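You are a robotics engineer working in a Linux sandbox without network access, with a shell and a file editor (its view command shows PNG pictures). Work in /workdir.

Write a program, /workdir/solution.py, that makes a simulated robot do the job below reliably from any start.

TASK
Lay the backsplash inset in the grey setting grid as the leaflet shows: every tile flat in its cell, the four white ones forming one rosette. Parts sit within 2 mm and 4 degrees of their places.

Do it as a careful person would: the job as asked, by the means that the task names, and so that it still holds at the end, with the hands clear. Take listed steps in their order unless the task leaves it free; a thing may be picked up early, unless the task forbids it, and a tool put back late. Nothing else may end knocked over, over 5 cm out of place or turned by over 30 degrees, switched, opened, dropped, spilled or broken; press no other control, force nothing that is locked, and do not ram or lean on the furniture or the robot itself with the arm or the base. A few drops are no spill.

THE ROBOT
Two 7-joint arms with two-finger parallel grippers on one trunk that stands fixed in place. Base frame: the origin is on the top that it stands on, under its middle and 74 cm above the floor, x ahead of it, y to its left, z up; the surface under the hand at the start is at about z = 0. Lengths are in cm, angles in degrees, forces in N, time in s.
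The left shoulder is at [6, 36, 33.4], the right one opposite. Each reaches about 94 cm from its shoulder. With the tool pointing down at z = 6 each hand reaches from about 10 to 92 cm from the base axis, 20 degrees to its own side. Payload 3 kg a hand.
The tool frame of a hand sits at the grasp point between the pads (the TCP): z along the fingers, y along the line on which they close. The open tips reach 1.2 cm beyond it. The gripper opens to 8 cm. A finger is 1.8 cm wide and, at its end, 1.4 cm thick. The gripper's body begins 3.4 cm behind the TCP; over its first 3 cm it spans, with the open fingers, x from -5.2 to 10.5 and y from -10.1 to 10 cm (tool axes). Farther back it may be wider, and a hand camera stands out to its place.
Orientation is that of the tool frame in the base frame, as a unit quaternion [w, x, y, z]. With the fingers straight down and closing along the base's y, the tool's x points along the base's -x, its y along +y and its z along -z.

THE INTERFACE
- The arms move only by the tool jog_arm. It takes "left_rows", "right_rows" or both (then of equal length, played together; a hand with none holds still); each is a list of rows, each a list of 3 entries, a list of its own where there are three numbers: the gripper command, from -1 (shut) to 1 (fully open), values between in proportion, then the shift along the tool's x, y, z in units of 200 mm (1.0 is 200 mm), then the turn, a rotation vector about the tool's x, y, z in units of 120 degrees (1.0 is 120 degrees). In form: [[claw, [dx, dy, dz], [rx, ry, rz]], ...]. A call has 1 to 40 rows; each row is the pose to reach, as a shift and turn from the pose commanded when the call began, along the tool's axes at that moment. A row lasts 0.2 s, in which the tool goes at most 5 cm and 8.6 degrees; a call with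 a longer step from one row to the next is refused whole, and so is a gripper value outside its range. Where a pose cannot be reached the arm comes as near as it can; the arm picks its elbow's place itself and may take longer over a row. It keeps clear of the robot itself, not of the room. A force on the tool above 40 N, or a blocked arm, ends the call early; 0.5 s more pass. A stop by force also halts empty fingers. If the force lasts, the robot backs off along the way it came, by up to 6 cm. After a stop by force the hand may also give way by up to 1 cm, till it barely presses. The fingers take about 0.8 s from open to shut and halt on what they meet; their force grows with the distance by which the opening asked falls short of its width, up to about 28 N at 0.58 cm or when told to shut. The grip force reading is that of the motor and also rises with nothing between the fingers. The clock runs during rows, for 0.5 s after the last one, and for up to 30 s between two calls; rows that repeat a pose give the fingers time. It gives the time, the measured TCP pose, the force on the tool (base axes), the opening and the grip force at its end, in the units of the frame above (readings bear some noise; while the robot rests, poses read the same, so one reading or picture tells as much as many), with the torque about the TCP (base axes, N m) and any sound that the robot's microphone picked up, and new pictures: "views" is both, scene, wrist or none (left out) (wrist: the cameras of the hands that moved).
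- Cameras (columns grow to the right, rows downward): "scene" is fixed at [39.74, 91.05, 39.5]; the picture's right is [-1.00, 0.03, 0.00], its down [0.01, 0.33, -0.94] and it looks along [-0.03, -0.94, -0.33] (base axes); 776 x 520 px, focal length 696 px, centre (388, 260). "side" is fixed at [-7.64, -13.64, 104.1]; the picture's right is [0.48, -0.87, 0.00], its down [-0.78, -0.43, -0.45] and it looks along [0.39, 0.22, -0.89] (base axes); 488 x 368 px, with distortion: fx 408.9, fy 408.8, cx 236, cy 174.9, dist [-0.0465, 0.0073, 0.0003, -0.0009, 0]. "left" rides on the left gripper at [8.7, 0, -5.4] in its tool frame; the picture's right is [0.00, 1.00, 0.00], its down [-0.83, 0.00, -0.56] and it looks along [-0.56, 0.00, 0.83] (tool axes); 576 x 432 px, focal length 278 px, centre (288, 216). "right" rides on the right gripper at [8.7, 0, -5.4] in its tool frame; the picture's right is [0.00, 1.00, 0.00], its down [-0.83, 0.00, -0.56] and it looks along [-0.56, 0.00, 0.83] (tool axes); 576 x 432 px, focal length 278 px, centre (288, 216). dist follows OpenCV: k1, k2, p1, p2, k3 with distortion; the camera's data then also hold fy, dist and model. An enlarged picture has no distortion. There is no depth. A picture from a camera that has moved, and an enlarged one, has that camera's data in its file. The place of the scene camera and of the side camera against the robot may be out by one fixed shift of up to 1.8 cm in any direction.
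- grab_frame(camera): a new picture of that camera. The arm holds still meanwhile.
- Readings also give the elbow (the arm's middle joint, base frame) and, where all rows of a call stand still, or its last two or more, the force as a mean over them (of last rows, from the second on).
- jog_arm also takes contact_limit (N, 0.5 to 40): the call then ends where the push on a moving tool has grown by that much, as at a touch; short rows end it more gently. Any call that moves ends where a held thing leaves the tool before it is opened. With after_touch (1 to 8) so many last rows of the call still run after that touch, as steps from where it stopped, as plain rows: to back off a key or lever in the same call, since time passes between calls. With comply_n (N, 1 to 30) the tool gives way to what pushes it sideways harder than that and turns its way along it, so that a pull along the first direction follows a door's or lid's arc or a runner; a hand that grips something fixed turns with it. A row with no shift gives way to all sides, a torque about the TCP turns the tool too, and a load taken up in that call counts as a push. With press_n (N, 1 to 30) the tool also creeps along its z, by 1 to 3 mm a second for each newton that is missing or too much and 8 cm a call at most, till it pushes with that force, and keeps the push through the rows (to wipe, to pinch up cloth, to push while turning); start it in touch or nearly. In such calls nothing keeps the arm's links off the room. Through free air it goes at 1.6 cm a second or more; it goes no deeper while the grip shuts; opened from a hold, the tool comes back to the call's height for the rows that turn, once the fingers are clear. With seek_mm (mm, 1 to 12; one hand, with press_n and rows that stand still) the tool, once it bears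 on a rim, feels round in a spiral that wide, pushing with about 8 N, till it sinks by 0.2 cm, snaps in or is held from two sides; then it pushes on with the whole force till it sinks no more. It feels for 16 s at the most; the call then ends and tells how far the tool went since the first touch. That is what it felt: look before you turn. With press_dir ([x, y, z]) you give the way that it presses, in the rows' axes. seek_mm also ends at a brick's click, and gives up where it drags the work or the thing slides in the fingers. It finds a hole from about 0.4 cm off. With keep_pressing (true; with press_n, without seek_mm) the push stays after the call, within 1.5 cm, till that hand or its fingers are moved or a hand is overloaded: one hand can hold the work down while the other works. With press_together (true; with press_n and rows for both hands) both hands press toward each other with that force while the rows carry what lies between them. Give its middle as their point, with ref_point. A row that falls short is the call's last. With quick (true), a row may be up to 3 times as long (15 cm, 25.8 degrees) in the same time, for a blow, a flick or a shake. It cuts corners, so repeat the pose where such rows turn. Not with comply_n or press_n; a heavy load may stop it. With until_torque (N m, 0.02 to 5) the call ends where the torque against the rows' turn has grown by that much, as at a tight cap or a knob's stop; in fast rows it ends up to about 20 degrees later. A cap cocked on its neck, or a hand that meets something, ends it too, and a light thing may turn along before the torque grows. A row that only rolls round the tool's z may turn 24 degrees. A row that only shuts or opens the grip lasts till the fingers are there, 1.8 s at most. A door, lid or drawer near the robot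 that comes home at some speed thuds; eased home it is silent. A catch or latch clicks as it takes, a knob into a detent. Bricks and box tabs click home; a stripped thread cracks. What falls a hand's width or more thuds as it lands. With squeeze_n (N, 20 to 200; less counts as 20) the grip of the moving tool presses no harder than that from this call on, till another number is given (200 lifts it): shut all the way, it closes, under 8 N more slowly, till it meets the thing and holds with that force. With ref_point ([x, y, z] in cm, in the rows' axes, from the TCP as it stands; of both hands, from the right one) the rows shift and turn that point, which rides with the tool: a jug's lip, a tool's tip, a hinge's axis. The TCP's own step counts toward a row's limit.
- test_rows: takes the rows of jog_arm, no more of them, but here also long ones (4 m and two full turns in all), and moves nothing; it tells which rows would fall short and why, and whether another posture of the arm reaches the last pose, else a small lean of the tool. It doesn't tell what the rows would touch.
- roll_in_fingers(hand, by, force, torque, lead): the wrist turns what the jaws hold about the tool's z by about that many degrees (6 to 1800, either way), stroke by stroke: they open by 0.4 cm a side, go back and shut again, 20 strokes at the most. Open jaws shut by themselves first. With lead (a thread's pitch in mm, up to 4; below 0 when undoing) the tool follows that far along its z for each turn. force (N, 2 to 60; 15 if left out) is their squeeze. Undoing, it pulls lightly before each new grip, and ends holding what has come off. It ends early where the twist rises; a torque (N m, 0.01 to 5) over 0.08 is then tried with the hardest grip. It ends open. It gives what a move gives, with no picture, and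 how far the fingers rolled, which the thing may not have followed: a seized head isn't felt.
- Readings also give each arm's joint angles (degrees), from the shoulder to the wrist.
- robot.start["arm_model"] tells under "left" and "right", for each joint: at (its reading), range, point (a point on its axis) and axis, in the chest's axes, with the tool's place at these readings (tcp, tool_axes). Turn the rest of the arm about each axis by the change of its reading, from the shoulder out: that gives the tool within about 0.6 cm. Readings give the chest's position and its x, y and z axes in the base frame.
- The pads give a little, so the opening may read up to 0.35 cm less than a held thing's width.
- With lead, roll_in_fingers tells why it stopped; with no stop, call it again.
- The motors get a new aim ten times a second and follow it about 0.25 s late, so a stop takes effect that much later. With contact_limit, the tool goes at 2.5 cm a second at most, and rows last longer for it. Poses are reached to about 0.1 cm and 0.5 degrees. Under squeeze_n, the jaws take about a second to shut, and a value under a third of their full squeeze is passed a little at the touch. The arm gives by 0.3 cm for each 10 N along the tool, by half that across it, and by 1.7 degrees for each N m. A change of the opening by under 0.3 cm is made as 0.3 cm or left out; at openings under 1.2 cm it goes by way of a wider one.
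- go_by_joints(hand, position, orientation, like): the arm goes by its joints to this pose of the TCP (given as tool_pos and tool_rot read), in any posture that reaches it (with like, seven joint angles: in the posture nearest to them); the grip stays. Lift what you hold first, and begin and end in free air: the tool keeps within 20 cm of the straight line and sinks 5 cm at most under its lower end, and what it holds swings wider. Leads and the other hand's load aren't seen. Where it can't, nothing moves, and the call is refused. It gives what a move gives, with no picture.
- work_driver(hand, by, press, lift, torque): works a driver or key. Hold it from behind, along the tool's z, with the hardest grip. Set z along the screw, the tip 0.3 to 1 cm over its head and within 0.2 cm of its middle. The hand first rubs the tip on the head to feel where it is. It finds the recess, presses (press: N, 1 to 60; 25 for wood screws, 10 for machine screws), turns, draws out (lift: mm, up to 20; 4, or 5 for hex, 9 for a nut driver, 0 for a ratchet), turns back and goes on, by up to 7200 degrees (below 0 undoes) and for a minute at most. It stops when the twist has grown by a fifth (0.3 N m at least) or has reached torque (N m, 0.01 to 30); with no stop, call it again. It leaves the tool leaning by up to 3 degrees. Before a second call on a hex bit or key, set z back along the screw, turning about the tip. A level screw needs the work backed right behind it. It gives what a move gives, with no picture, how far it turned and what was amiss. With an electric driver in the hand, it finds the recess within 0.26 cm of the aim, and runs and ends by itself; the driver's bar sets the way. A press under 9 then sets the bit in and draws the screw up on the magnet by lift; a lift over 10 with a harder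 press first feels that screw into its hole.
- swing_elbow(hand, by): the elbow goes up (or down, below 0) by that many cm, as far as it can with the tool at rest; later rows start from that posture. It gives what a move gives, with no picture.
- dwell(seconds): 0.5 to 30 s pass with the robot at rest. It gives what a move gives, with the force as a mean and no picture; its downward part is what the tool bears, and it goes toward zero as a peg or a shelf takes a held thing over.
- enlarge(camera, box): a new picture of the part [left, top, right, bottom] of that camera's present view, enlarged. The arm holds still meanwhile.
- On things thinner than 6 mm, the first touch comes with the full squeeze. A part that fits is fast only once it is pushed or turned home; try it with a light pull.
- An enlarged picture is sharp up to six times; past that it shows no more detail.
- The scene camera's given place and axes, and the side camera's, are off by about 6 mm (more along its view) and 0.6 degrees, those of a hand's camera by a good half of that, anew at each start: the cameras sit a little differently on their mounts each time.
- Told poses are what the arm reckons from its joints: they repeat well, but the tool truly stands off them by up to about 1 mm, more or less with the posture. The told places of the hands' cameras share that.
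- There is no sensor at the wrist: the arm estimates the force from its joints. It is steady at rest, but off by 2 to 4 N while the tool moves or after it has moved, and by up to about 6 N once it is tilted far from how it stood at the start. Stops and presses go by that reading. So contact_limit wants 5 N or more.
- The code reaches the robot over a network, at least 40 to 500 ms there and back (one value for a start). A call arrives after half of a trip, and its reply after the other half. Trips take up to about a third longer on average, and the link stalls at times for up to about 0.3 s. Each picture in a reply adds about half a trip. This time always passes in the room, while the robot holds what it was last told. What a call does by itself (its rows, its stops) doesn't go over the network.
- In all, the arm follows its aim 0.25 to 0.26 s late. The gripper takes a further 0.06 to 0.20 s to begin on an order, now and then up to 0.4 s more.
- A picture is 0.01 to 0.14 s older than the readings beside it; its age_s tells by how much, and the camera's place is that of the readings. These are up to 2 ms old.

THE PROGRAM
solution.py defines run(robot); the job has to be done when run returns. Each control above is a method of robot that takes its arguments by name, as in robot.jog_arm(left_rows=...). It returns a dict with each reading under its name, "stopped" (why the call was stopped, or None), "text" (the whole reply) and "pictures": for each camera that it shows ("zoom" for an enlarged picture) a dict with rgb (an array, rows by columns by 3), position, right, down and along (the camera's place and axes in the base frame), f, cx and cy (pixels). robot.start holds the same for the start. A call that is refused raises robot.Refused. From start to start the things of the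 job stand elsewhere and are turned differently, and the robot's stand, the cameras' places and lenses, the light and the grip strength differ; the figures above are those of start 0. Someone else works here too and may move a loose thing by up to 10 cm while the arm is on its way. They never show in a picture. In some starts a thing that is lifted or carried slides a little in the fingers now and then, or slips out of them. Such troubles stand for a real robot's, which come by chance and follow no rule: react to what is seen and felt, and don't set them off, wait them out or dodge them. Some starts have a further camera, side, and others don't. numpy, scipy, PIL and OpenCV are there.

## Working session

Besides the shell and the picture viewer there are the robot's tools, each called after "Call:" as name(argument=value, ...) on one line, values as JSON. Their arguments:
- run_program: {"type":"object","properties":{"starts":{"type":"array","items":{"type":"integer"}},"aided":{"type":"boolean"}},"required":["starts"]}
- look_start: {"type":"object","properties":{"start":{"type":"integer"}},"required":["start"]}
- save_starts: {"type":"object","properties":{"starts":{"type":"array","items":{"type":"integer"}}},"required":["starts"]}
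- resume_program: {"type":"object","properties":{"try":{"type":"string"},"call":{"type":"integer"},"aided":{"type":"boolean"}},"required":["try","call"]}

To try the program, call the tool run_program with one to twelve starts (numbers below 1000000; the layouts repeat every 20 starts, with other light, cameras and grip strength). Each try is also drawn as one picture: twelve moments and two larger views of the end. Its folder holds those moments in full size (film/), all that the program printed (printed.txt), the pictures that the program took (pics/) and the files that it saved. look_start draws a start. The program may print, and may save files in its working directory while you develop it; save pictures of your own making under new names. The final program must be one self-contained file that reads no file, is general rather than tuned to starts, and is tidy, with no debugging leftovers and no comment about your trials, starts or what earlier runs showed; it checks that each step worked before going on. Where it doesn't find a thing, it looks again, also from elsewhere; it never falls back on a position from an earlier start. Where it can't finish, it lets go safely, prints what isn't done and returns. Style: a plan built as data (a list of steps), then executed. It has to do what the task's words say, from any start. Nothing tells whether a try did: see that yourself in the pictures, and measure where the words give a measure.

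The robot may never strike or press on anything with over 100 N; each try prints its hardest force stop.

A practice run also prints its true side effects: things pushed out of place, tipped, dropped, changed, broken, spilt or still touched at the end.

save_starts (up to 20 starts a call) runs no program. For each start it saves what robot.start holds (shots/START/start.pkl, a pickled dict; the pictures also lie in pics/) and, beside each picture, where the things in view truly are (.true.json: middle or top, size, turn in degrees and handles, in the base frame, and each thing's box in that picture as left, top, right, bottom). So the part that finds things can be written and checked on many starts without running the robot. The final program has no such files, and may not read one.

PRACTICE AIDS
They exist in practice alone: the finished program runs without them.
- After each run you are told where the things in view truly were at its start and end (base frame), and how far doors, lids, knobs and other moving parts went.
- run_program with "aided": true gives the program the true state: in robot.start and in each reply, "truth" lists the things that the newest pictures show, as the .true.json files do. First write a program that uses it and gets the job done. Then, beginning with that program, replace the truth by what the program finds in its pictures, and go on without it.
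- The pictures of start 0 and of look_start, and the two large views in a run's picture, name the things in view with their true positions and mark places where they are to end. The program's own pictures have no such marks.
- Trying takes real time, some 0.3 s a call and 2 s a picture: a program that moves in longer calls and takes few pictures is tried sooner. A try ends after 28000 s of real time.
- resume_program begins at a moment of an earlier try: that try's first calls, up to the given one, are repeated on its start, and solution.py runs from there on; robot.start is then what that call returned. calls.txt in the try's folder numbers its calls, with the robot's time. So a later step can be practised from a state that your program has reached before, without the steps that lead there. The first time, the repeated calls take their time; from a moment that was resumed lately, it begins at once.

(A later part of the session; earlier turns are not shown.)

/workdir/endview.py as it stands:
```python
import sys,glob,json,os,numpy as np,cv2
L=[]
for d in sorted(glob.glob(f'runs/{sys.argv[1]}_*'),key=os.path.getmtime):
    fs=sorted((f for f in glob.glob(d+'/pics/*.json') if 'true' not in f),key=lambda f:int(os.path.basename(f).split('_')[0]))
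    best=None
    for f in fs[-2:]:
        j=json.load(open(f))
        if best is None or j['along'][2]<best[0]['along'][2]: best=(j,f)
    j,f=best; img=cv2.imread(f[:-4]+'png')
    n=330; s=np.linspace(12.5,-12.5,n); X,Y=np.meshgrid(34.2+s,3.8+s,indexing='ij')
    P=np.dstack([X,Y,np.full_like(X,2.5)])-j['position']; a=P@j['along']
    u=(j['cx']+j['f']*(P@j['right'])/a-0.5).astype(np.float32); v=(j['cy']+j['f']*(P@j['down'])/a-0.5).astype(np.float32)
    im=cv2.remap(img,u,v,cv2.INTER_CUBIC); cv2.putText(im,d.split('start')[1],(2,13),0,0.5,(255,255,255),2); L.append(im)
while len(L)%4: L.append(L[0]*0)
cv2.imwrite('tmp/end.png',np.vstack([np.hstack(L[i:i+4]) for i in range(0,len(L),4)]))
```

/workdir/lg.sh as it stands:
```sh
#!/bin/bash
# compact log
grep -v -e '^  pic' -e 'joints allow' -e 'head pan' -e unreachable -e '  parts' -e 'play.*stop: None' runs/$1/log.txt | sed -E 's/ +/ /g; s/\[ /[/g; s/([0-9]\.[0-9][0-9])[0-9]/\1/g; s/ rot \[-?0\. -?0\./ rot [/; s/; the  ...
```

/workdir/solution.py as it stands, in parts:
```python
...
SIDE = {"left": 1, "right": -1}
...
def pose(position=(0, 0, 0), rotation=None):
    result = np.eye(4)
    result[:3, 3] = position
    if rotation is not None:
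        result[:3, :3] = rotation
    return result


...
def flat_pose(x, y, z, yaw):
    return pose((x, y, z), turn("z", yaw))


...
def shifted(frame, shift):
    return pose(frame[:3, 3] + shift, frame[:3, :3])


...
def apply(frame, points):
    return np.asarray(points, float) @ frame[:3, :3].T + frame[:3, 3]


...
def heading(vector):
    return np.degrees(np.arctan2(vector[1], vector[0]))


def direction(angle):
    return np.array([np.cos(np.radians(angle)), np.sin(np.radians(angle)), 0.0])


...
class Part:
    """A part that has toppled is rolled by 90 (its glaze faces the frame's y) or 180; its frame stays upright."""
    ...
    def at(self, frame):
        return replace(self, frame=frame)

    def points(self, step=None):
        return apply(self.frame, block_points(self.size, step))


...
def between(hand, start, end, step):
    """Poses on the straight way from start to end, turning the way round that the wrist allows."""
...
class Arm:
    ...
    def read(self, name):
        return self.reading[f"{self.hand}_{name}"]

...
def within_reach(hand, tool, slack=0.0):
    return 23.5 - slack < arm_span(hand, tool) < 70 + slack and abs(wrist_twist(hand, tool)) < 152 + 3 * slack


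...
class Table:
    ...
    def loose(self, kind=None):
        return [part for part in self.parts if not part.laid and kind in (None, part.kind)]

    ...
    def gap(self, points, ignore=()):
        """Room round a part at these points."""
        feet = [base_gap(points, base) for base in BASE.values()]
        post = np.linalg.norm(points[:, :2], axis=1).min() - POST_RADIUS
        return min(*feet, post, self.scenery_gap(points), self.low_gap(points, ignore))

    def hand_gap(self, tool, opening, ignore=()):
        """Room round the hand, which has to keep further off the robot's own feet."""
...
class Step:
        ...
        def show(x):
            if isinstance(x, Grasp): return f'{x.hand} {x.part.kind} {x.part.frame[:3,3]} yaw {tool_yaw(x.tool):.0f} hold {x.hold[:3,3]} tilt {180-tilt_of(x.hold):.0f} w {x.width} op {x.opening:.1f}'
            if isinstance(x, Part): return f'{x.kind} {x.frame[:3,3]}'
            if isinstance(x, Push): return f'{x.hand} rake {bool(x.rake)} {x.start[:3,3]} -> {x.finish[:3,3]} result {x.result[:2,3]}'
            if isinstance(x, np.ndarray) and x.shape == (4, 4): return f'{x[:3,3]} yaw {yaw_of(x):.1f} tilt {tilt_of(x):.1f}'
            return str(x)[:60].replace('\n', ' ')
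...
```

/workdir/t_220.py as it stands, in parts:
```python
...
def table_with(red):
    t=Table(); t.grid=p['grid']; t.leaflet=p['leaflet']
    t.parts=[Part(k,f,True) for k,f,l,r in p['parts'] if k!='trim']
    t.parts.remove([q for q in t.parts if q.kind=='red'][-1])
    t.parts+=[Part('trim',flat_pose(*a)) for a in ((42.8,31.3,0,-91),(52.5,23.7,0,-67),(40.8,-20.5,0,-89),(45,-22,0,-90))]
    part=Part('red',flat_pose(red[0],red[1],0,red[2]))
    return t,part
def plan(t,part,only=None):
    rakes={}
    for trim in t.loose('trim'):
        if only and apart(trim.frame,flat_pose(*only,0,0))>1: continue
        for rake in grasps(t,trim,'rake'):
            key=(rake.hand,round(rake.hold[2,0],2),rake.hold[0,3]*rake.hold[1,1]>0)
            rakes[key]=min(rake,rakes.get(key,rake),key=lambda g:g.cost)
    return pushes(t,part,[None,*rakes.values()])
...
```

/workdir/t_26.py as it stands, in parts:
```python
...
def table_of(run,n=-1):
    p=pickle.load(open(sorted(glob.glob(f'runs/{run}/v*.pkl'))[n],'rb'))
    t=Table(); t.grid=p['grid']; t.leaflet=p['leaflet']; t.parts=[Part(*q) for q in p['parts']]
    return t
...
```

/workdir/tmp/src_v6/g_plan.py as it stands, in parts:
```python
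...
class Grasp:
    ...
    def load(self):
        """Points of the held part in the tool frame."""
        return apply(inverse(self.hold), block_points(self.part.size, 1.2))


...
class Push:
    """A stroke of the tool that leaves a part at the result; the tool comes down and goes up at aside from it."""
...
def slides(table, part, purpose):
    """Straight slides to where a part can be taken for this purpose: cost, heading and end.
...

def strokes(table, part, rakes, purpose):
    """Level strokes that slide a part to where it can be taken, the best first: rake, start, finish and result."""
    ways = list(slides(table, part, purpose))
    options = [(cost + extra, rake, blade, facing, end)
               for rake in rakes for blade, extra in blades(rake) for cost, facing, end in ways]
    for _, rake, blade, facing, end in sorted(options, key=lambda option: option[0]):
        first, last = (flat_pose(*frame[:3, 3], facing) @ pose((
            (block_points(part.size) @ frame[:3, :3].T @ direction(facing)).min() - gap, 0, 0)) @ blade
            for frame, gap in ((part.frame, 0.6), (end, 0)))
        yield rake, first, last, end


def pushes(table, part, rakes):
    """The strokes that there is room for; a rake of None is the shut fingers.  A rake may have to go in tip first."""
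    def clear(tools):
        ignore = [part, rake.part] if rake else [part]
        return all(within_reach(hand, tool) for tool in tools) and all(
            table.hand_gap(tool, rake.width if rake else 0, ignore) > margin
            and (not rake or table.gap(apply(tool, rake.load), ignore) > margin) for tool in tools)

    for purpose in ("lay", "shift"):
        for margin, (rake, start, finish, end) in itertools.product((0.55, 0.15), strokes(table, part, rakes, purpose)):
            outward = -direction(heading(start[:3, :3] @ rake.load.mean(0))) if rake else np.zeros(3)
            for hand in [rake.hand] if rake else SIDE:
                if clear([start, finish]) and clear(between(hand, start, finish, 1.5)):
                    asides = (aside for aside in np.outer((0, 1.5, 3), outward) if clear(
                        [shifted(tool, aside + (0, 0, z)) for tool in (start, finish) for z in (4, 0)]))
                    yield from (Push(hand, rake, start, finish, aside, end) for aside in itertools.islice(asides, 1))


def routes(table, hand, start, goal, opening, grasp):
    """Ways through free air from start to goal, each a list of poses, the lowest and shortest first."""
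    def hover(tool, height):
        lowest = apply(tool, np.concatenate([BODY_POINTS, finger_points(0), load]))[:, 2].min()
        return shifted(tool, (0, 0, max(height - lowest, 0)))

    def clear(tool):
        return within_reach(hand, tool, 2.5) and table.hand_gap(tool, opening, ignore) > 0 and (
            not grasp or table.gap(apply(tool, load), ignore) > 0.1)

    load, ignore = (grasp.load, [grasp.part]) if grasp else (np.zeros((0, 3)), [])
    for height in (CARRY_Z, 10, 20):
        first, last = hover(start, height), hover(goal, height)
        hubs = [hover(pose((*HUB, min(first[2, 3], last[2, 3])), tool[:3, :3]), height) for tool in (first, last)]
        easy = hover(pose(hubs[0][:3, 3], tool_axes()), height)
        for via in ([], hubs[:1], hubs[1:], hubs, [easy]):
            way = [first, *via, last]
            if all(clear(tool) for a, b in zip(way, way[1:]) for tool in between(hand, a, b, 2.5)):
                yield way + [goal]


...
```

```bash
cd /workdir && python3 t_rakes.py | grep ^055; for s in 17 14 11 22 26 220; do echo == $s; ./lg.sh 055_start$s 200 | grep -e MISS -e 'TROUBLE in lay' -e ' stroke' -e 'play.*stroke' | cut -c1-200; done; ./lg.sh 055_start17 200 | grep -B12 -A22 'TROUBLE in lay' | grep -v assume | head -50; python3 endview.py 055
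```

```text
055_start11 red [10.4 24.6] plan [ 2.7 -1.3] got [ 7.1 17.2] move -115 went -114 miss 19.0  -25.0
055_start14 rosette [17.2 31.4] plan [ 3.  -0.3] got [16.1 18.5] move -95 went -95 miss 22.9  -5.0
055_start17 red [17.6 37.6] plan [3.  0.4] got [20.8 21.8] move -80 went -79 miss 27.8  10.0
055_start22 red [16.6 35.8] plan [ 3.  -0.3] got [15.2 18.7] move -95 went -95 miss 22.6  -5.0
055_start220 red [17.2 38.7] plan [3.  0.2] got [18.9 20.8] move -85 went -85 miss 26.1  5.0
055_start26 rosette [17.6 30.5] plan [ 0.6 -2.9] got [24.6 31.5] move 10 went 8 miss 42.0  -80.0
== 17
729s stroke [27.02 42.03 2.81] yaw 10.0 tilt 167.4 [29.99 25.19 2.81] yaw 10.0 tilt 167.4 [2.96 0.42 -0. ]
 TROUBLE in lay: the trim part does not lie flat in its cell
== 14
245s stroke [27.33 34.52 3.62] yaw -5.0 tilt 172.0 [26.12 20.67 3.62] yaw -5.0 tilt 172.0 [2.98 -0.26 -0. ]
== 11
589s stroke [22.08 21.97 3.62] yaw -25.0 tilt 172.0 [18.43 14.14 3.62] yaw -25.0 tilt 172.0 [2.71 -1.26 -0. ]
== 22
 TROUBLE in lay: the red part is not where it was seen
642s stroke [27.89 37.55 2.70] yaw -5.0 tilt 176.0 [26.34 19.82 2.70] yaw -5.0 tilt 176.0 [2.98 -0.26 -0. ]
822s stroke [47.06 -18.97 1.51] yaw 180.0 tilt 180.0 [41.25 -18.97 1.51] yaw 180.0 tilt 180.0 [0. 0. 0.]
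== 26
214s stroke [15.99 18.41 3.73] yaw -80.0 tilt 165.6 [23.73 19.78 3.73] yaw -80.0 tilt 165.6 [0.61 -2.93 -0. ]
 MISS right goal [27. 30. 5.42] by [-2.44 1.46 -1.34] 8.4 deg F [1.4, 2.9, -1.4] op 0.0 q [32, 71, 58, 85, -65, 62, -83]
 TROUBLE in lay: the right arm stopped: stopped in row 1 (right hand): the held thing left the tool
== 220
760s stroke [27.01 41.98 2.81] yaw 5.0 tilt 167.4 [28.64 23.27 2.81] yaw 5.0 tilt 167.4 [2.99 0.16 -0. ]
970s stroke [47.12 -19.09 1.71] yaw 180.0 tilt 165.0 [40.32 -19.09 1.71] yaw 180.0 tilt 165.0 [0. 0. 0.]
 touch gives 0.06
808s lay trim 0
808s pick right trim [46.00 -25.72 -0.00] yaw 76 hold [0. 0. 1.82] tilt 0 w 1.4 op 2.7
 fit aim_at trim at [46.05 -25.88 -0.00] d [-0.14 -0.08 -0. ] rot [ -0.19] share 0.39
 fit measure_hold trim at [46.04 -25.89 0.00] d [-0.01 0.00 0.00] rot [ -0.] share 0.88
 fit check_hold trim at [42.95 4.57 3.71] d [-0.09 -0.00 0.00] rot [ -0.] share 0.99
828s put [42.98 4.64 2.01] yaw 90.0 tilt 0.0
836s touch trim [42.98 4.64 1.5 ]
836s sound [array([[0. , -1. , 0. , 42.98], [-1. , -0 3.87
 play t=842.5 sound goal [42.97 4.58 3.87 ] at [42.97 4.58 4.57] F [1.3, 1.2, 2.1] op 0.0 q [-10, 52, 56, 121, -65, 46, -2] stop: stopped in row 9 (right hand): the force on the tool changed by as muc
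 sound gives 4.57
 touch gives 0.25
 TROUBLE in lay: the trim part does not lie flat in its cell
842s recover
846s look_round [42.97 4.58 4.57]
846s search [42.97 4.58 4.57]
 astray [('tri', [43.1, 4.8, 1.8], 90, 7, 0)] missing {}
860s lay trim 0
860s rescue trim [43.13 4.77 1.81]
860s touch trim [43.13 4.77 1.81]
860s sound [array([[0. , -1. , 0. , 42.92], [-1. , -0 3.87
 play t=871.6 sound goal [42.98 4.74 3.87 ] at [43.02 4.82 4.57] F [0.4, -0.3, 1.5] op 0.0 q [-10, 52, 56, 120, -64, 46, -2] stop: stopped in row 13 (right hand): the force on the tool changed by as m
 sound gives 4.57
 touch gives 0.25
880s touch trim [42.98 4.64 1.5 ]
880s sound [array([[0. , -1. , 0. , 42.98], [-1. , -0 3.87
 play t=887.0 sound goal [42.95 4.56 3.87 ] at [42.96 4.65 4.32] F [1.4, 1.7, 1.3] op 0.0 q [-9, 51, 55, 121, -64, 45, -2] stop: stopped in row 12 (right hand): the force on the tool changed by as muc
 sound gives 4.32
 touch gives 0.00
887s lay trim 1
887s pick right trim [40.49 -19.77 -0.00] yaw 96 hold [0. 0. 1.82] tilt 0 w 1.4 op 2.7
 fit aim_at trim at [40.45 -19.85 -0.00] d [-0.07 0.04 -0.00] rot [ -0.17] share 0.85
 fit measure_hold trim at [40.46 -19.85 0.00] d [0. 0.00 0.00] rot [ -0.00] share 0.84
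 fit check_hold trim at [33.22 12.59 3.78] d [-0.00 -0.00 0.00] rot [ -0.00] share 0.73
906s put [33.33 12.54 2.01] yaw -180.0 tilt 0.0
```

View /workdir/tmp/end.png

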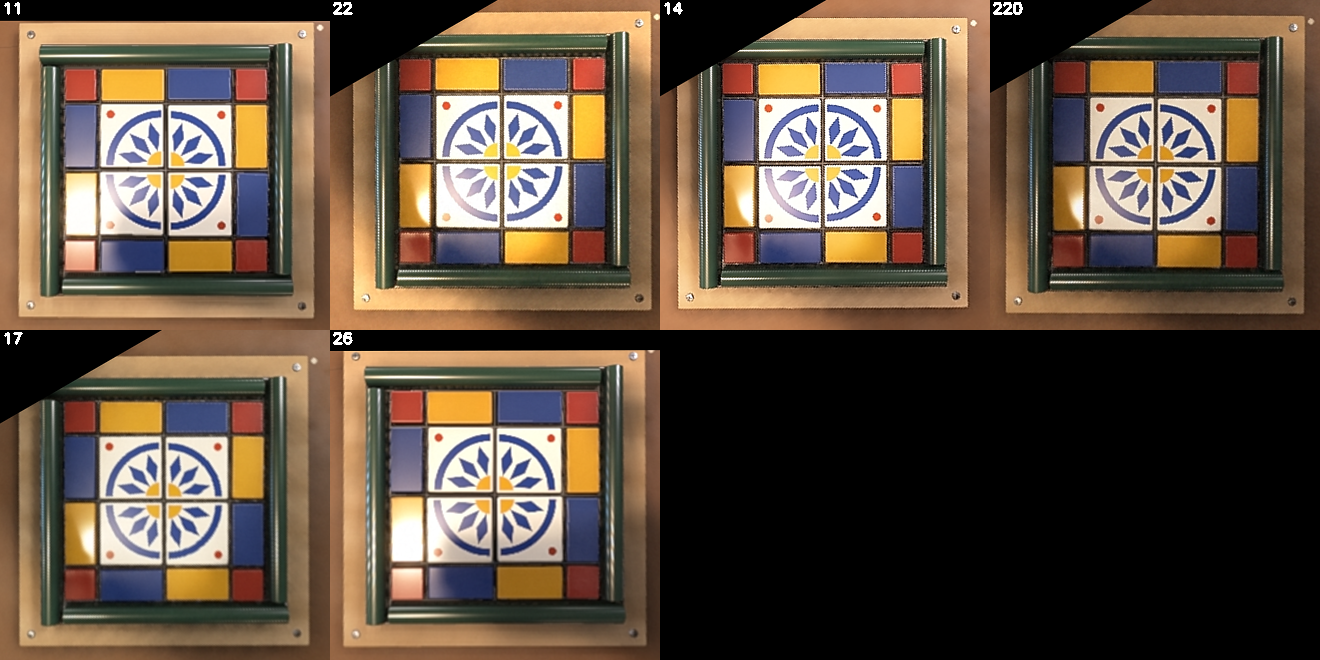

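```bash
cd /workdir && python3 - <<'E'
s=open('src/g_plan.py').read()
a=s.index('def strokes('); b=s.index('def routes(')
s=s[:a]+'''def strokes(table, part, rakes, purpose):
    """Level strokes that slide a part to where it can be taken, the best first: rake, start, finish and result."""
    def behind(frame, facing, gap):
        rear = ((part.at(frame).points() - frame[:3, 3]) @ direction(facing)).min()
        return flat_pose(*frame[:3, 3], facing) @ pose((rear - gap, 0, 0))

    ways = list(slides(table, part, purpose))
    options = [(cost + extra, rake, blade, facing, end)
               for rake in rakes for blade, extra in blades(rake) for cost, facing, end in ways]
    for _, rake, blade, facing, end in sorted(options, key=lambda option: option[0]):
        yield rake, behind(part.frame, facing, 0.6) @ blade, behind(end, facing, 0) @ blade, end


def pushes(table, part, rakes):
    """The strokes that there is room for; a rake of None is the shut fingers.  A rake may have to go in tip first."""
    def room(tool):
        if not rake:
            return table.hand_gap(tool, 0, [part])
        ignore = [part, rake.part]
        return min(table.hand_gap(tool, rake.width, ignore), table.gap(apply(tool, rake.load), ignore))

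    def clear(tools):
        return all(within_reach(hand, tool) for tool in tools) and all(room(tool) > margin for tool in tools)

    for purpose in ("lay", "shift"):
        options = list(strokes(table, part, rakes, purpose))
        for margin, (rake, start, finish, end) in itertools.product((0.55, 0.15), options):
            outward = -direction(heading(start[:3, :3] @ rake.load.mean(0))) if rake else np.zeros(3)
            for hand in [rake.hand] if rake else SIDE:
                if not clear([start, finish]) or not clear(between(hand, start, finish, 1.5)):
                    continue
                for aside in np.outer((0, 1.5, 3), outward):
                    if clear([shifted(tool, aside + (0, 0, z)) for tool in (start, finish) for z in (4, 0)]):
                        yield Push(hand, rake, start, finish, aside, end)
                        break


'''+s[b:]
open('src/g_plan.py','w').write(s)
E
cat > tmp/t.py <<'E'
exec(open('t_220.py').read().split("if __name__")[0])
for kind,red in (('red',(17.1,38.7,-94)),('red',(10,26.5,-172)),('rosette',(17.2,31.4,20))):
    t,part=table_with(red); part=Part(kind,part.frame)
    t.parts.append(part); t0=time.time()
    for q in itertools.islice(plan(t,part),1): show(q,part)
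    print('  ',round(time.time()-t0,1))
exec(open('t_26.py').read().split("if __name__")[0])
t=table_of('052_start17')
for part in t.loose():
    for q in itertools.islice(pushes(t,part,[None]),1): show(q,part)
E
python3 tmp/t.py; ./build.sh; awk 'length>120' solution.py; grep -n -i -e 'open(' -e pickle -e 'trial' -e 'debug' -e 'start [0-9]' solution.py; python3 - <<'E'
import ast,re
s=open('/workdir/solution.py').read(); t=ast.parse(s)
names=set()
for n in ast.walk(t):
    if isinstance(n,(ast.FunctionDef,ast.ClassDef)): names.add(n.name)
for n in t.body:
    if isinstance(n,ast.Assign):
        for x in ast.walk(n.targets[0]):
            if isinstance(x,ast.Name): names.add(x.id)
print([n for n in names if len(re.findall(r'\b'+n+r'\b',s))<2])
E
md5sum solution.py; rm -rf tmp/src_v6; cp -r src tmp/src_v6; cp solution.py tmp/solution_v6.py
```

```text
right rake tip [13.68 41.08  0.4 ] -> [15.32 22.38  0.4 ] points -175 move -85 overlap 3.2 end [18.67 20.77] -85 tool [26.92 41.93  2.81] aside [ 3.    0.17 -0.  ]
   2.5
right rake tip [ 7.1  25.57  0.25] -> [22.67 36.47  0.25] points 125 move 35 overlap 0.9 end [24.74 36.82] -145 tool [14.59 14.87  3.62] aside [ 0.86 -1.23 -0.  ]
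   6.0
right rake tip [14.32 35.04  0.25] -> [16.23 24.22  0.25] points -170 move -80 overlap 2.2 end [18.94 21.55] 10 tool [27.38 37.34  2.7 ] aside [ 2.95  0.52 -0.  ]
   3.0
left fingers [42.13 -9.64  1.52] [ 42.62 -15.25   1.52] end [ 43.45 -24.73]
left fingers [ 39.59 -10.44   1.52] [ 39.91 -14.05   1.52] end [ 40.78 -24.06]
1782 solution.py
[]
1a19ed32587d4735e7941067d8b0e5dc  solution.py
```

Call:
run_program(starts=[500,501,502,503,504,505,506,507,508,509])

```text
start 500: the program ran to its end; ended at 862 s after 572 calls; force stops 0; side effects: none; picture: runs/056_start500/film.png
truly, at the start (base frame, cm): rosette tile middle [13.5, 12.2, 0.5], turned 34.0 degrees; blue border tile middle [21.6, -12.2, 0.5], turned -1.0 degrees; yellow border tile middle [12.0, -11.2, 0.5], turned 27.0 degrees; red corner tile middle [17.2, 38.7, 0.5], turned -95.0 degrees; green pencil trim middle [42.8, 31.3, 0.8], turned -91.0 degrees; rosette tile middle [10.8, 23.6, 0.5], turned -86.0 degrees; blue border tile middle [24.4, -23.9, 0.5], turned -23.0 degrees; yellow border tile middle [14.8, -26.0, 0.5], turned 19.0 degrees; red corner tile middle [20.9, 23.6, 0.5], turned -77.0 degrees; green pencil trim middle [52.5, 23.7, 0.8], turned -67.0 degrees; rosette tile middle [29.6, 22.3, 0.5], turned 157.0 degrees; blue border tile middle [33.3, -18.1, 0.5], turned -1.0 degrees; yellow border tile middle [29.0, -12.0, 0.5], turned 13.0 degrees; red corner tile middle [38.4, 30.1, 0.5], turned -67.0 degrees; green pencil trim middle [40.8, -20.5, 0.8], turned -90.0 degrees; rosette tile middle [22.7, 30.6, 0.5], turned -106.0 degrees
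truly, at the end (base frame, cm): rosette tile middle [31.6, 6.3, 2.0], turned -180.0 degrees; blue border tile middle [31.6, -2.7, 2.0], turned 0.0 degrees; yellow border tile middle [27.6, 1.2, 2.0], turned 90.0 degrees; red corner tile middle [40.7, -2.7, 2.0], turned -90.0 degrees; green pencil trim middle [33.3, 12.6, 2.3], turned 0.0 degrees; rosette tile middle [36.8, 1.3, 2.0], turned 0.0 degrees; blue border tile middle [27.7, 6.3, 2.0], turned -90.0 degrees; yellow border tile middle [36.8, -2.7, 2.0], turned 0.0 degrees; red corner tile middle [27.6, 10.3, 2.0], turned -90.0 degrees; green pencil trim middle [25.4, 2.9, 2.3], turned -90.0 degrees; rosette tile middle [36.7, 6.3, 2.0], turned 90.0 degrees; blue border tile middle [40.7, 1.2, 2.0], turned 90.0 degrees; yellow border tile middle [40.8, 6.4, 2.0], turned 90.0 degrees; red corner tile middle [27.7, -2.7, 2.0], turned 0.0 degrees; green pencil trim middle [43.0, 4.7, 2.3], turned -90.0 degrees; rosette tile middle [31.7, 1.2, 2.0], turned -90.0 degrees
The inset is laid.

start 501: the program ran to its end; ended at 832 s after 532 calls; force stops 0; side effects: none; picture: runs/056_start501/film.png
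truly, at the start (base frame, cm): rosette tile middle [14.5, 10.9, 0.5], turned 26.0 degrees; blue border tile middle [13.7, -3.8, 0.5], turned -30.0 degrees; yellow border tile middle [24.4, -19.3, 0.5], turned -3.0 degrees; red corner tile middle [21.7, 35.7, 0.5], turned -114.0 degrees; green pencil trim middle [43.1, 29.5, 0.8], turned -86.0 degrees; rosette tile middle [21.2, 28.4, 0.5], turned -59.0 degrees; blue border tile middle [16.2, -19.0, 0.5], turned 4.0 degrees; yellow border tile middle [22.3, -27.2, 0.5], turned -13.0 degrees; red corner tile middle [28.0, 38.0, 0.5], turned -90.0 degrees; green pencil trim middle [48.5, 29.9, 0.8], turned -89.0 degrees; rosette tile middle [32.8, 20.5, 0.5], turned 179.0 degrees; blue border tile middle [21.0, -12.6, 0.5], turned -6.0 degrees; yellow border tile middle [30.3, -14.4, 0.5], turned 18.0 degrees; red corner tile middle [32.0, 38.2, 0.5], turned -95.0 degrees; green pencil trim middle [40.6, -19.8, 0.8], turned -78.0 degrees; rosette tile middle [31.6, 29.5, 0.5], turned -93.0 degrees
truly, at the end (base frame, cm): rosette tile middle [31.6, 6.4, 2.0], turned -180.0 degrees; blue border tile middle [31.7, -2.7, 2.0], turned 0.0 degrees; yellow border tile middle [31.6, 10.4, 2.0], turned -180.0 degrees; red corner tile middle [27.6, -2.7, 2.0], turned 180.0 degrees; green pencil trim middle [25.5, 3.0, 2.3], turned -90.0 degrees; rosette tile middle [31.7, 1.2, 2.0], turned -90.0 degrees; blue border tile middle [27.7, 6.3, 2.0], turned -90.0 degrees; yellow border tile middle [36.8, -2.7, 2.0], turned 0.0 degrees; red corner tile middle [27.7, 10.3, 2.0], turned 180.0 degrees; green pencil trim middle [35.1, -5.0, 2.3], turned -180.0 degrees; rosette tile middle [36.8, 1.2, 2.0], turned 0.0 degrees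; blue border tile middle [40.8, 1.2, 2.0], turned 90.0 degrees; yellow border tile middle [40.7, 6.4, 2.0], turned 90.0 degrees; red corner tile middle [40.7, -2.8, 2.0], turned -90.0 degrees; green pencil trim middle [33.3, 12.6, 2.3], turned 0.0 degrees; rosette tile middle [36.8, 6.4, 2.0], turned 90.0 degrees
The inset is laid.

start 502: the program ran to its end; ended at 803 s after 556 calls; force stops 0; side effects: none; picture: runs/056_start502/film.png
truly, at the start (base frame, cm): rosette tile middle [15.9, 10.6, 0.5], turned -27.0 degrees; blue border tile middle [17.9, -7.3, 0.5], turned 8.0 degrees; yellow border tile middle [22.1, -17.7, 0.5], turned -5.0 degrees; red corner tile middle [16.7, 35.8, 0.5], turned -106.0 degrees; green pencil trim middle [42.6, 28.3, 0.8], turned -91.0 degrees; rosette tile middle [22.7, 21.3, 0.5], turned -65.0 degrees; blue border tile middle [14.5, -20.1, 0.5], turned 35.0 degrees; yellow border tile middle [20.1, -31.6, 0.5], turned -36.0 degrees; red corner tile middle [23.8, 32.5, 0.5], turned -67.0 degrees; green pencil trim middle [54.7, 27.4, 0.8], turned -112.0 degrees; rosette tile middle [31.9, 21.6, 0.5], turned 173.0 degrees; blue border tile middle [33.6, -18.9, 0.5], turned 10.0 degrees; yellow border tile middle [31.8, -13.0, 0.5], turned 20.0 degrees; red corner tile middle [28.3, 32.0, 0.5], turned -80.0 degrees; green pencil trim middle [40.4, -20.2, 0.8], turned -84.0 degrees; rosette tile middle [35.5, 30.6, 0.5], turned -97.0 degrees
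truly, at the end (base frame, cm): rosette tile middle [36.8, 1.2, 2.0], turned 0.0 degrees; blue border tile middle [27.6, 6.4, 2.0], turned -90.0 degrees; yellow border tile middle [27.7, 1.3, 2.0], turned 90.0 degrees; red corner tile middle [40.7, -2.8, 2.0], turned -90.0 degrees; green pencil trim middle [33.3, 12.6, 2.3], turned 0.0 degrees; rosette tile middle [31.6, 6.4, 2.0], turned -180.0 degrees; blue border tile middle [31.7, -2.7, 2.0], turned 0.0 degrees; yellow border tile middle [36.8, -2.8, 2.0], turned -1.0 degrees; red corner tile middle [27.6, -2.7, 2.0], turned 180.0 degrees; green pencil trim middle [25.4, 2.9, 2.3], turned -90.0 degrees; rosette tile middle [36.8, 6.4, 2.0], turned 90.0 degrees; blue border tile middle [40.8, 1.2, 2.0], turned 90.0 degrees; yellow border tile middle [40.7, 6.4, 2.0], turned 90.0 degrees; red corner tile middle [27.7, 10.3, 2.0], turned 180.0 degrees; green pencil trim middle [43.0, 4.7, 2.3], turned -90.0 degrees; rosette tile middle [31.6, 1.2, 2.0], turned -90.0 degrees
The inset is laid.

start 503: the program ran to its end; ended at 777 s after 544 calls; force stops 0; side effects: none; picture: runs/056_start503/film.png
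truly, at the start (base frame, cm): rosette tile middle [16.3, 10.6, 0.5], turned 28.0 degrees; blue border tile middle [18.0, -9.0, 0.5], turned -2.0 degrees; yellow border tile middle [19.9, -14.1, 0.5], turned -15.0 degrees; red corner tile middle [21.4, 36.8, 0.5], turned -67.0 degrees; green pencil trim middle [43.5, 27.7, 0.8], turned -83.0 degrees; rosette tile middle [23.7, 24.2, 0.5], turned -85.0 degrees; blue border tile middle [25.3, -23.6, 0.5], turned -14.0 degrees; yellow border tile middle [35.2, -36.0, 0.5], turned 2.0 degrees; red corner tile middle [29.8, 35.1, 0.5], turned -88.0 degrees; green pencil trim middle [49.0, 30.0, 0.8], turned -96.0 degrees; rosette tile middle [32.0, 22.2, 0.5], turned -173.0 degrees; blue border tile middle [32.9, -18.4, 0.5], turned -1.0 degrees; yellow border tile middle [32.1, -12.0, 0.5], turned 18.0 degrees; red corner tile middle [24.4, 29.9, 0.5], turned -69.0 degrees; green pencil trim middle [40.5, -21.7, 0.8], turned -85.0 degrees; rosette tile middle [35.3, 30.1, 0.5], turned -95.0 degrees
truly, at the end (base frame, cm): rosette tile middle [31.7, 6.4, 2.0], turned -180.0 degrees; blue border tile middle [27.7, 6.4, 2.0], turned -90.0 degrees; yellow border tile middle [31.6, 10.3, 2.0], turned 0.0 degrees; red corner tile middle [40.7, -2.7, 2.0], turned -90.0 degrees; green pencil trim middle [43.0, 4.7, 2.3], turned -90.0 degrees; rosette tile middle [31.6, 1.2, 2.0], turned -90.0 degrees; blue border tile middle [31.7, -2.7, 2.0], turned 0.0 degrees; yellow border tile middle [36.8, -2.8, 2.0], turned 0.0 degrees; red corner tile middle [27.7, -2.8, 2.0], turned -90.0 degrees; green pencil trim middle [25.4, 2.9, 2.3], turned -90.0 degrees; rosette tile middle [36.8, 6.4, 2.0], turned 90.0 degrees; blue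 border tile middle [40.7, 1.3, 2.0], turned 90.0 degrees; yellow border tile middle [27.7, 1.2, 2.0], turned -90.0 degrees; red corner tile middle [27.7, 10.4, 2.0], turned -180.0 degrees; green pencil trim middle [33.4, 12.6, 2.3], turned 0.0 degrees; rosette tile middle [36.8, 1.3, 2.0], turned 0.0 degrees
The inset is laid.

start 504: the program ran to its end; ended at 808 s after 576 calls; force stops 0; side effects: none; picture: runs/056_start504/film.png
truly, at the start (base frame, cm): rosette tile middle [13.4, 14.6, 0.5], turned -25.0 degrees; blue border tile middle [23.5, -10.8, 0.5], turned -11.0 degrees; yellow border tile middle [14.7, -11.4, 0.5], turned 21.0 degrees; red corner tile middle [17.9, 35.6, 0.5], turned -80.0 degrees; green pencil trim middle [44.4, 31.5, 0.8], turned -89.0 degrees; rosette tile middle [21.0, 26.4, 0.5], turned -82.0 degrees; blue border tile middle [20.7, -22.9, 0.5], turned 13.0 degrees; yellow border tile middle [10.8, -23.8, 0.5], turned 26.0 degrees; red corner tile middle [39.9, 31.4, 0.5], turned -103.0 degrees; green pencil trim middle [54.2, 28.8, 0.8], turned -114.0 degrees; rosette tile middle [31.6, 21.3, 0.5], turned -166.0 degrees; blue border tile middle [22.7, -16.9, 0.5], turned 16.0 degrees; yellow border tile middle [32.6, -11.4, 0.5], turned 3.0 degrees; red corner tile middle [27.6, 37.0, 0.5], turned -92.0 degrees; green pencil trim middle [41.8, -21.0, 0.8], turned -85.0 degrees; rosette tile middle [29.9, 30.7, 0.5], turned -77.0 degrees
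truly, at the end (base frame, cm): rosette tile middle [31.6, 1.3, 2.0], turned -90.0 degrees; blue border tile middle [40.7, 1.2, 2.0], turned 90.0 degrees; yellow border tile middle [40.7, 6.3, 2.0], turned 90.0 degrees; red corner tile middle [40.7, -2.7, 2.0], turned -90.0 degrees; green pencil trim middle [33.3, 12.6, 2.3], turned 0.0 degrees; rosette tile middle [36.7, 1.3, 2.0], turned 0.0 degrees; blue border tile middle [27.7, 6.4, 2.0], turned 90.0 degrees; yellow border tile middle [36.7, -2.8, 2.0], turned 0.0 degrees; red corner tile middle [40.7, 10.3, 2.0], turned 180.0 degrees; green pencil trim middle [25.4, 2.9, 2.3], turned -90.0 degrees; rosette tile middle [36.8, 6.4, 2.0], turned 90.0 degrees; blue border tile middle [36.8, 10.3, 2.0], turned 0.0 degrees; yellow border tile middle [27.7, 1.2, 2.0], turned -91.0 degrees; red corner tile middle [27.6, -2.7, 2.0], turned -90.0 degrees; green pencil trim middle [43.0, 4.7, 2.3], turned -90.0 degrees; rosette tile middle [31.6, 6.4, 2.0], turned -180.0 degrees
The inset is laid.

start 505: the program ran to its end; ended at 937 s after 635 calls; force stops 0; side effects: none; picture: runs/056_start505/film.png
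truly, at the start (base frame, cm): rosette tile middle [16.5, 21.6, 0.5], turned 22.0 degrees; blue border tile middle [20.7, -12.3, 0.5], turned -19.0 degrees; yellow border tile middle [22.6, -19.4, 0.5], turned -7.0 degrees; red corner tile middle [18.6, 35.5, 0.5], turned -96.0 degrees; green pencil trim middle [42.9, 27.8, 0.8], turned -95.0 degrees; rosette tile middle [22.9, 29.2, 0.5], turned -106.0 degrees; blue border tile middle [15.6, -24.0, 0.5], turned 12.0 degrees; yellow border tile middle [20.3, -31.7, 0.5], turned 31.0 degrees; red corner tile middle [27.3, 35.2, 0.5], turned -101.0 degrees; green pencil trim middle [48.0, 28.8, 0.8], turned -90.0 degrees; rosette tile middle [32.5, 22.1, 0.5], turned 166.0 degrees; blue border tile middle [32.0, -17.4, 0.5], turned -3.0 degrees; yellow border tile middle [32.5, -12.6, 0.5], turned -5.0 degrees; red corner tile middle [32.5, 35.9, 0.5], turned -90.0 degrees; green pencil trim middle [39.4, -19.8, 0.8], turned -84.0 degrees; rosette tile middle [30.8, 29.8, 0.5], turned -90.0 degrees
truly, at the end (base frame, cm): rosette tile middle [36.8, 6.4, 2.0], turned 90.0 degrees; blue border tile middle [36.8, 10.4, 2.0], turned 0.0 degrees; yellow border tile middle [27.7, 1.2, 2.0], turned 89.0 degrees; red corner tile middle [40.7, -2.7, 2.0], turned -180.0 degrees; green pencil trim middle [25.4, 2.9, 2.3], turned -90.0 degrees; rosette tile middle [36.8, 1.2, 2.0], turned 0.0 degrees; blue border tile middle [31.7, -2.8, 2.0], turned 0.0 degrees; yellow border tile middle [36.8, -2.8, 2.0], turned 0.0 degrees; red corner tile middle [27.6, 10.3, 2.0], turned 180.0 degrees; green pencil trim middle [35.0, -5.0, 2.3], turned -180.0 degrees; rosette tile middle [31.6, 6.4, 2.0], turned 180.0 degrees; blue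 border tile middle [40.7, 1.2, 2.0], turned -90.0 degrees; yellow border tile middle [40.8, 6.3, 2.0], turned 90.0 degrees; red corner tile middle [27.7, -2.7, 2.0], turned -90.0 degrees; green pencil trim middle [42.9, 4.7, 2.3], turned -90.0 degrees; rosette tile middle [31.6, 1.3, 2.0], turned -90.0 degrees
While trying to lay blue 1: the right arm stopped: stopped in row 10 (right hand): the held thing left the tool; the commanded pose is now the measured one.
The inset is laid.

start 506: the program ran to its end; ended at 840 s after 629 calls; force stops 1, the hardest at 40 N; side effects: none; picture: runs/056_start506/film.png
truly, at the start (base frame, cm): rosette tile middle [16.9, 19.3, 0.5], turned 6.0 degrees; blue border tile middle [19.7, -11.0, 0.5], turned 32.0 degrees; yellow border tile middle [17.1, -19.5, 0.5], turned 8.0 degrees; red corner tile middle [19.8, 37.2, 0.5], turned -97.0 degrees; green pencil trim middle [43.6, 26.3, 0.8], turned -83.0 degrees; rosette tile middle [17.6, 30.5, 0.5], turned -73.0 degrees; blue border tile middle [10.0, -16.8, 0.5], turned -23.0 degrees; yellow border tile middle [18.0, -29.8, 0.5], turned -21.0 degrees; red corner tile middle [28.1, 36.6, 0.5], turned -88.0 degrees; green pencil trim middle [48.5, 25.2, 0.8], turned -90.0 degrees; rosette tile middle [25.8, 22.0, 0.5], turned -164.0 degrees; blue border tile middle [30.6, -17.3, 0.5], turned -14.0 degrees; yellow border tile middle [27.2, -12.5, 0.5], turned -1.0 degrees; red corner tile middle [36.1, 38.3, 0.5], turned -71.0 degrees; green pencil trim middle [39.5, -19.5, 0.8], turned -98.0 degrees; rosette tile middle [31.0, 30.8, 0.5], turned -105.0 degrees
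truly, at the end (base frame, cm): rosette tile middle [31.6, 1.2, 2.0], turned -90.0 degrees; blue border tile middle [31.7, -2.8, 2.0], turned 0.0 degrees; yellow border tile middle [27.7, 1.2, 2.0], turned -91.0 degrees; red corner tile middle [40.7, -2.7, 2.0], turned 180.0 degrees; green pencil trim middle [43.0, 4.7, 2.3], turned -90.0 degrees; rosette tile middle [36.8, 1.3, 2.0], turned 0.0 degrees; blue border tile middle [27.7, 6.4, 2.0], turned -90.0 degrees; yellow border tile middle [36.8, -2.7, 2.0], turned 0.0 degrees; red corner tile middle [27.6, 10.4, 2.0], turned -90.0 degrees; green pencil trim middle [35.1, -4.9, 2.3], turned 0.0 degrees; rosette tile middle [36.8, 6.4, 2.0], turned 90.0 degrees; blue border tile middle [40.8, 1.2, 2.0], turned 90.0 degrees; yellow border tile middle [31.6, 10.3, 2.0], turned 0.0 degrees; red corner tile middle [27.7, -2.7, 2.0], turned 92.0 degrees; green pencil trim middle [33.3, 12.6, 2.3], turned 0.0 degrees; rosette tile middle [31.6, 6.4, 2.0], turned -179.0 degrees
While trying to lay trim 3: the trim part does not lie flat in its cell.
The inset is laid.

start 507: the program ran to its end; ended at 783 s after 538 calls; force stops 0; side effects: none; picture: runs/056_start507/film.png
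truly, at the start (base frame, cm): rosette tile middle [19.7, 19.6, 0.5], turned 9.0 degrees; blue border tile middle [17.9, -9.5, 0.5], turned 27.0 degrees; yellow border tile middle [25.6, -13.9, 0.5], turned -8.0 degrees; red corner tile middle [17.6, 36.6, 0.5], turned -63.0 degrees; green pencil trim middle [43.3, 28.6, 0.8], turned -90.0 degrees; rosette tile middle [21.1, 28.9, 0.5], turned -75.0 degrees; blue border tile middle [23.0, -21.2, 0.5], turned 21.0 degrees; yellow border tile middle [37.0, -35.0, 0.5], turned 8.0 degrees; red corner tile middle [22.1, 37.5, 0.5], turned -91.0 degrees; green pencil trim middle [48.0, 28.8, 0.8], turned -90.0 degrees; rosette tile middle [30.4, 22.0, 0.5], turned -166.0 degrees; blue border tile middle [34.5, -17.7, 0.5], turned -21.0 degrees; yellow border tile middle [34.3, -13.0, 0.5], turned 1.0 degrees; red corner tile middle [27.4, 33.8, 0.5], turned -90.0 degrees; green pencil trim middle [41.4, -22.3, 0.8], turned -88.0 degrees; rosette tile middle [37.3, 30.0, 0.5], turned -113.0 degrees
truly, at the end (base frame, cm): rosette tile middle [36.8, 6.4, 2.0], turned 90.0 degrees; blue border tile middle [31.6, -2.8, 2.0], turned 0.0 degrees; yellow border tile middle [31.6, 10.4, 2.0], turned 1.0 degrees; red corner tile middle [40.7, -2.7, 2.0], turned -90.0 degrees; green pencil trim middle [25.4, 2.9, 2.3], turned -90.0 degrees; rosette tile middle [36.8, 1.3, 2.0], turned 0.0 degrees; blue border tile middle [27.6, 6.4, 2.0], turned -90.0 degrees; yellow border tile middle [36.8, -2.7, 2.0], turned 1.0 degrees; red corner tile middle [27.7, -2.7, 2.0], turned -180.0 degrees; green pencil trim middle [35.1, -5.0, 2.3], turned 0.0 degrees; rosette tile middle [31.7, 6.4, 2.0], turned -180.0 degrees; blue border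 tile middle [40.7, 1.3, 2.0], turned 90.0 degrees; yellow border tile middle [27.6, 1.2, 2.0], turned 90.0 degrees; red corner tile middle [27.6, 10.3, 2.0], turned -90.0 degrees; green pencil trim middle [33.3, 12.6, 2.3], turned 0.0 degrees; rosette tile middle [31.6, 1.2, 2.0], turned -90.0 degrees
The inset is laid.

start 508: the program ran to its end; ended at 801 s after 596 calls; force stops 0; side effects: none; picture: runs/056_start508/film.png
truly, at the start (base frame, cm): rosette tile middle [18.3, 22.1, 0.5], turned 33.0 degrees; blue border tile middle [14.2, 0.3, 0.5], turned 37.0 degrees; yellow border tile middle [13.8, -11.7, 0.5], turned -31.0 degrees; red corner tile middle [21.9, 37.3, 0.5], turned -106.0 degrees; green pencil trim middle [43.5, 29.5, 0.8], turned -92.0 degrees; rosette tile middle [17.1, 30.4, 0.5], turned -91.0 degrees; blue border tile middle [21.7, -23.9, 0.5], turned 15.0 degrees; yellow border tile middle [10.0, -17.6, 0.5], turned 0.0 degrees; red corner tile middle [36.1, 30.5, 0.5], turned -82.0 degrees; green pencil trim middle [47.6, 28.4, 0.8], turned -90.0 degrees; rosette tile middle [30.2, 21.2, 0.5], turned 169.0 degrees; blue border tile middle [32.3, -18.3, 0.5], turned 0.0 degrees; yellow border tile middle [32.7, -13.3, 0.5], turned -6.0 degrees; red corner tile middle [30.8, 37.2, 0.5], turned -60.0 degrees; green pencil trim middle [40.6, -20.9, 0.8], turned -103.0 degrees; rosette tile middle [26.4, 30.2, 0.5], turned -86.0 degrees
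truly, at the end (base frame, cm): rosette tile middle [31.6, 1.2, 2.0], turned -90.0 degrees; blue border tile middle [31.6, -2.7, 2.0], turned 1.0 degrees; yellow border tile middle [36.8, -2.8, 2.0], turned 0.0 degrees; red corner tile middle [40.7, -2.7, 2.0], turned -178.0 degrees; green pencil trim middle [35.1, -5.0, 2.3], turned 180.0 degrees; rosette tile middle [36.8, 1.2, 2.0], turned 0.0 degrees; blue border tile middle [27.6, 6.4, 2.0], turned 90.0 degrees; yellow border tile middle [27.7, 1.2, 2.0], turned -90.0 degrees; red corner tile middle [27.7, 10.4, 2.0], turned -90.0 degrees; green pencil trim middle [33.3, 12.6, 2.3], turned 0.0 degrees; rosette tile middle [36.8, 6.4, 2.0], turned 90.0 degrees; blue border tile middle [40.8, 1.2, 2.0], turned 90.0 degrees; yellow border tile middle [31.6, 10.3, 2.0], turned 0.0 degrees; red corner tile middle [27.7, -2.8, 2.0], turned -90.0 degrees; green pencil trim middle [42.9, 4.6, 2.3], turned -90.0 degrees; rosette tile middle [31.6, 6.4, 2.0], turned -180.0 degrees
The inset is laid.

start 509: the program ran to its end; ended at 784 s after 583 calls; force stops 0; side effects: none; picture: runs/056_start509/film.png
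truly, at the start (base frame, cm): rosette tile middle [16.3, 19.9, 0.5], turned -10.0 degrees; blue border tile middle [15.6, -4.9, 0.5], turned 4.0 degrees; yellow border tile middle [17.9, -15.8, 0.5], turned 32.0 degrees; red corner tile middle [16.8, 37.0, 0.5], turned -67.0 degrees; green pencil trim middle [43.9, 30.5, 0.8], turned -92.0 degrees; rosette tile middle [22.7, 30.1, 0.5], turned -67.0 degrees; blue border tile middle [13.2, -23.1, 0.5], turned 0.0 degrees; yellow border tile middle [24.5, -31.9, 0.5], turned 20.0 degrees; red corner tile middle [26.9, 37.5, 0.5], turned -90.0 degrees; green pencil trim middle [47.9, 26.5, 0.8], turned -93.0 degrees; rosette tile middle [27.2, 21.3, 0.5], turned 170.0 degrees; blue border tile middle [28.2, -19.8, 0.5], turned 1.0 degrees; yellow border tile middle [27.3, -11.9, 0.5], turned -4.0 degrees; red corner tile middle [22.4, 36.4, 0.5], turned -64.0 degrees; green pencil trim middle [41.9, -19.1, 0.8], turned -93.0 degrees; rosette tile middle [32.6, 30.8, 0.5], turned -90.0 degrees
truly, at the end (base frame, cm): rosette tile middle [31.6, 1.3, 2.0], turned -90.0 degrees; blue border tile middle [27.6, 6.3, 2.0], turned 90.0 degrees; yellow border tile middle [40.7, 6.3, 2.0], turned 90.0 degrees; red corner tile middle [40.7, -2.7, 2.0], turned -90.0 degrees; green pencil trim middle [25.4, 3.0, 2.3], turned -90.0 degrees; rosette tile middle [36.7, 1.2, 2.0], turned 0.0 degrees; blue border tile middle [31.7, -2.7, 2.0], turned 0.0 degrees; yellow border tile middle [27.7, 1.2, 2.0], turned 90.0 degrees; red corner tile middle [27.7, 10.4, 2.0], turned 180.0 degrees; green pencil trim middle [33.3, 12.6, 2.3], turned 0.0 degrees; rosette tile middle [36.7, 6.4, 2.0], turned 90.0 degrees; blue border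 tile middle [36.8, 10.3, 2.0], turned 0.0 degrees; yellow border tile middle [36.8, -2.7, 2.0], turned 0.0 degrees; red corner tile middle [27.7, -2.7, 2.0], turned -180.0 degrees; green pencil trim middle [43.0, 4.7, 2.3], turned -90.0 degrees; rosette tile middle [31.6, 6.4, 2.0], turned 180.0 degrees
While trying to lay blue 3: the blue part is not where it was seen.
The inset is laid.
```

```bash
cd /workdir; python3 endview.py 056; cat endview.py | head -40; ls runs/056_start506 | head; grep -c . runs/056_start506/calls.txt; grep -n -i -e 'stop' runs/056_start506/calls.txt | head
```

```text
import sys,glob,json,os,numpy as np,cv2
L=[]
for d in sorted(glob.glob(f'runs/{sys.argv[1]}_*'),key=os.path.getmtime):
    fs=sorted((f for f in glob.glob(d+'/pics/*.json') if 'true' not in f),key=lambda f:int(os.path.basename(f).split('_')[0]))
    best=None
    for f in fs[-2:]:
        j=json.load(open(f))
        if best is None or j['along'][2]<best[0]['along'][2]: best=(j,f)
    j,f=best; img=cv2.imread(f[:-4]+'png')
    n=330; s=np.linspace(12.5,-12.5,n); X,Y=np.meshgrid(34.2+s,3.8+s,indexing='ij')
    P=np.dstack([X,Y,np.full_like(X,2.5)])-j['position']; a=P@j['along']
    u=(j['cx']+j['f']*(P@j['right'])/a-0.5).astype(np.float32); v=(j['cy']+j['f']*(P@j['down'])/a-0.5).astype(np.float32)
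    im=cv2.remap(img,u,v,cv2.INTER_CUBIC); cv2.putText(im,d.split('start')[1],(2,13),0,0.5,(255,255,255),2); L.append(im)
while len(L)%4: L.append(L[0]*0)
cv2.imwrite('tmp/end.png',np.vstack([np.hstack(L[i:i+4]) for i in range(0,len(L),4)]))
calls.txt
film
film.png
pics
printed.txt
solution.py
629
```

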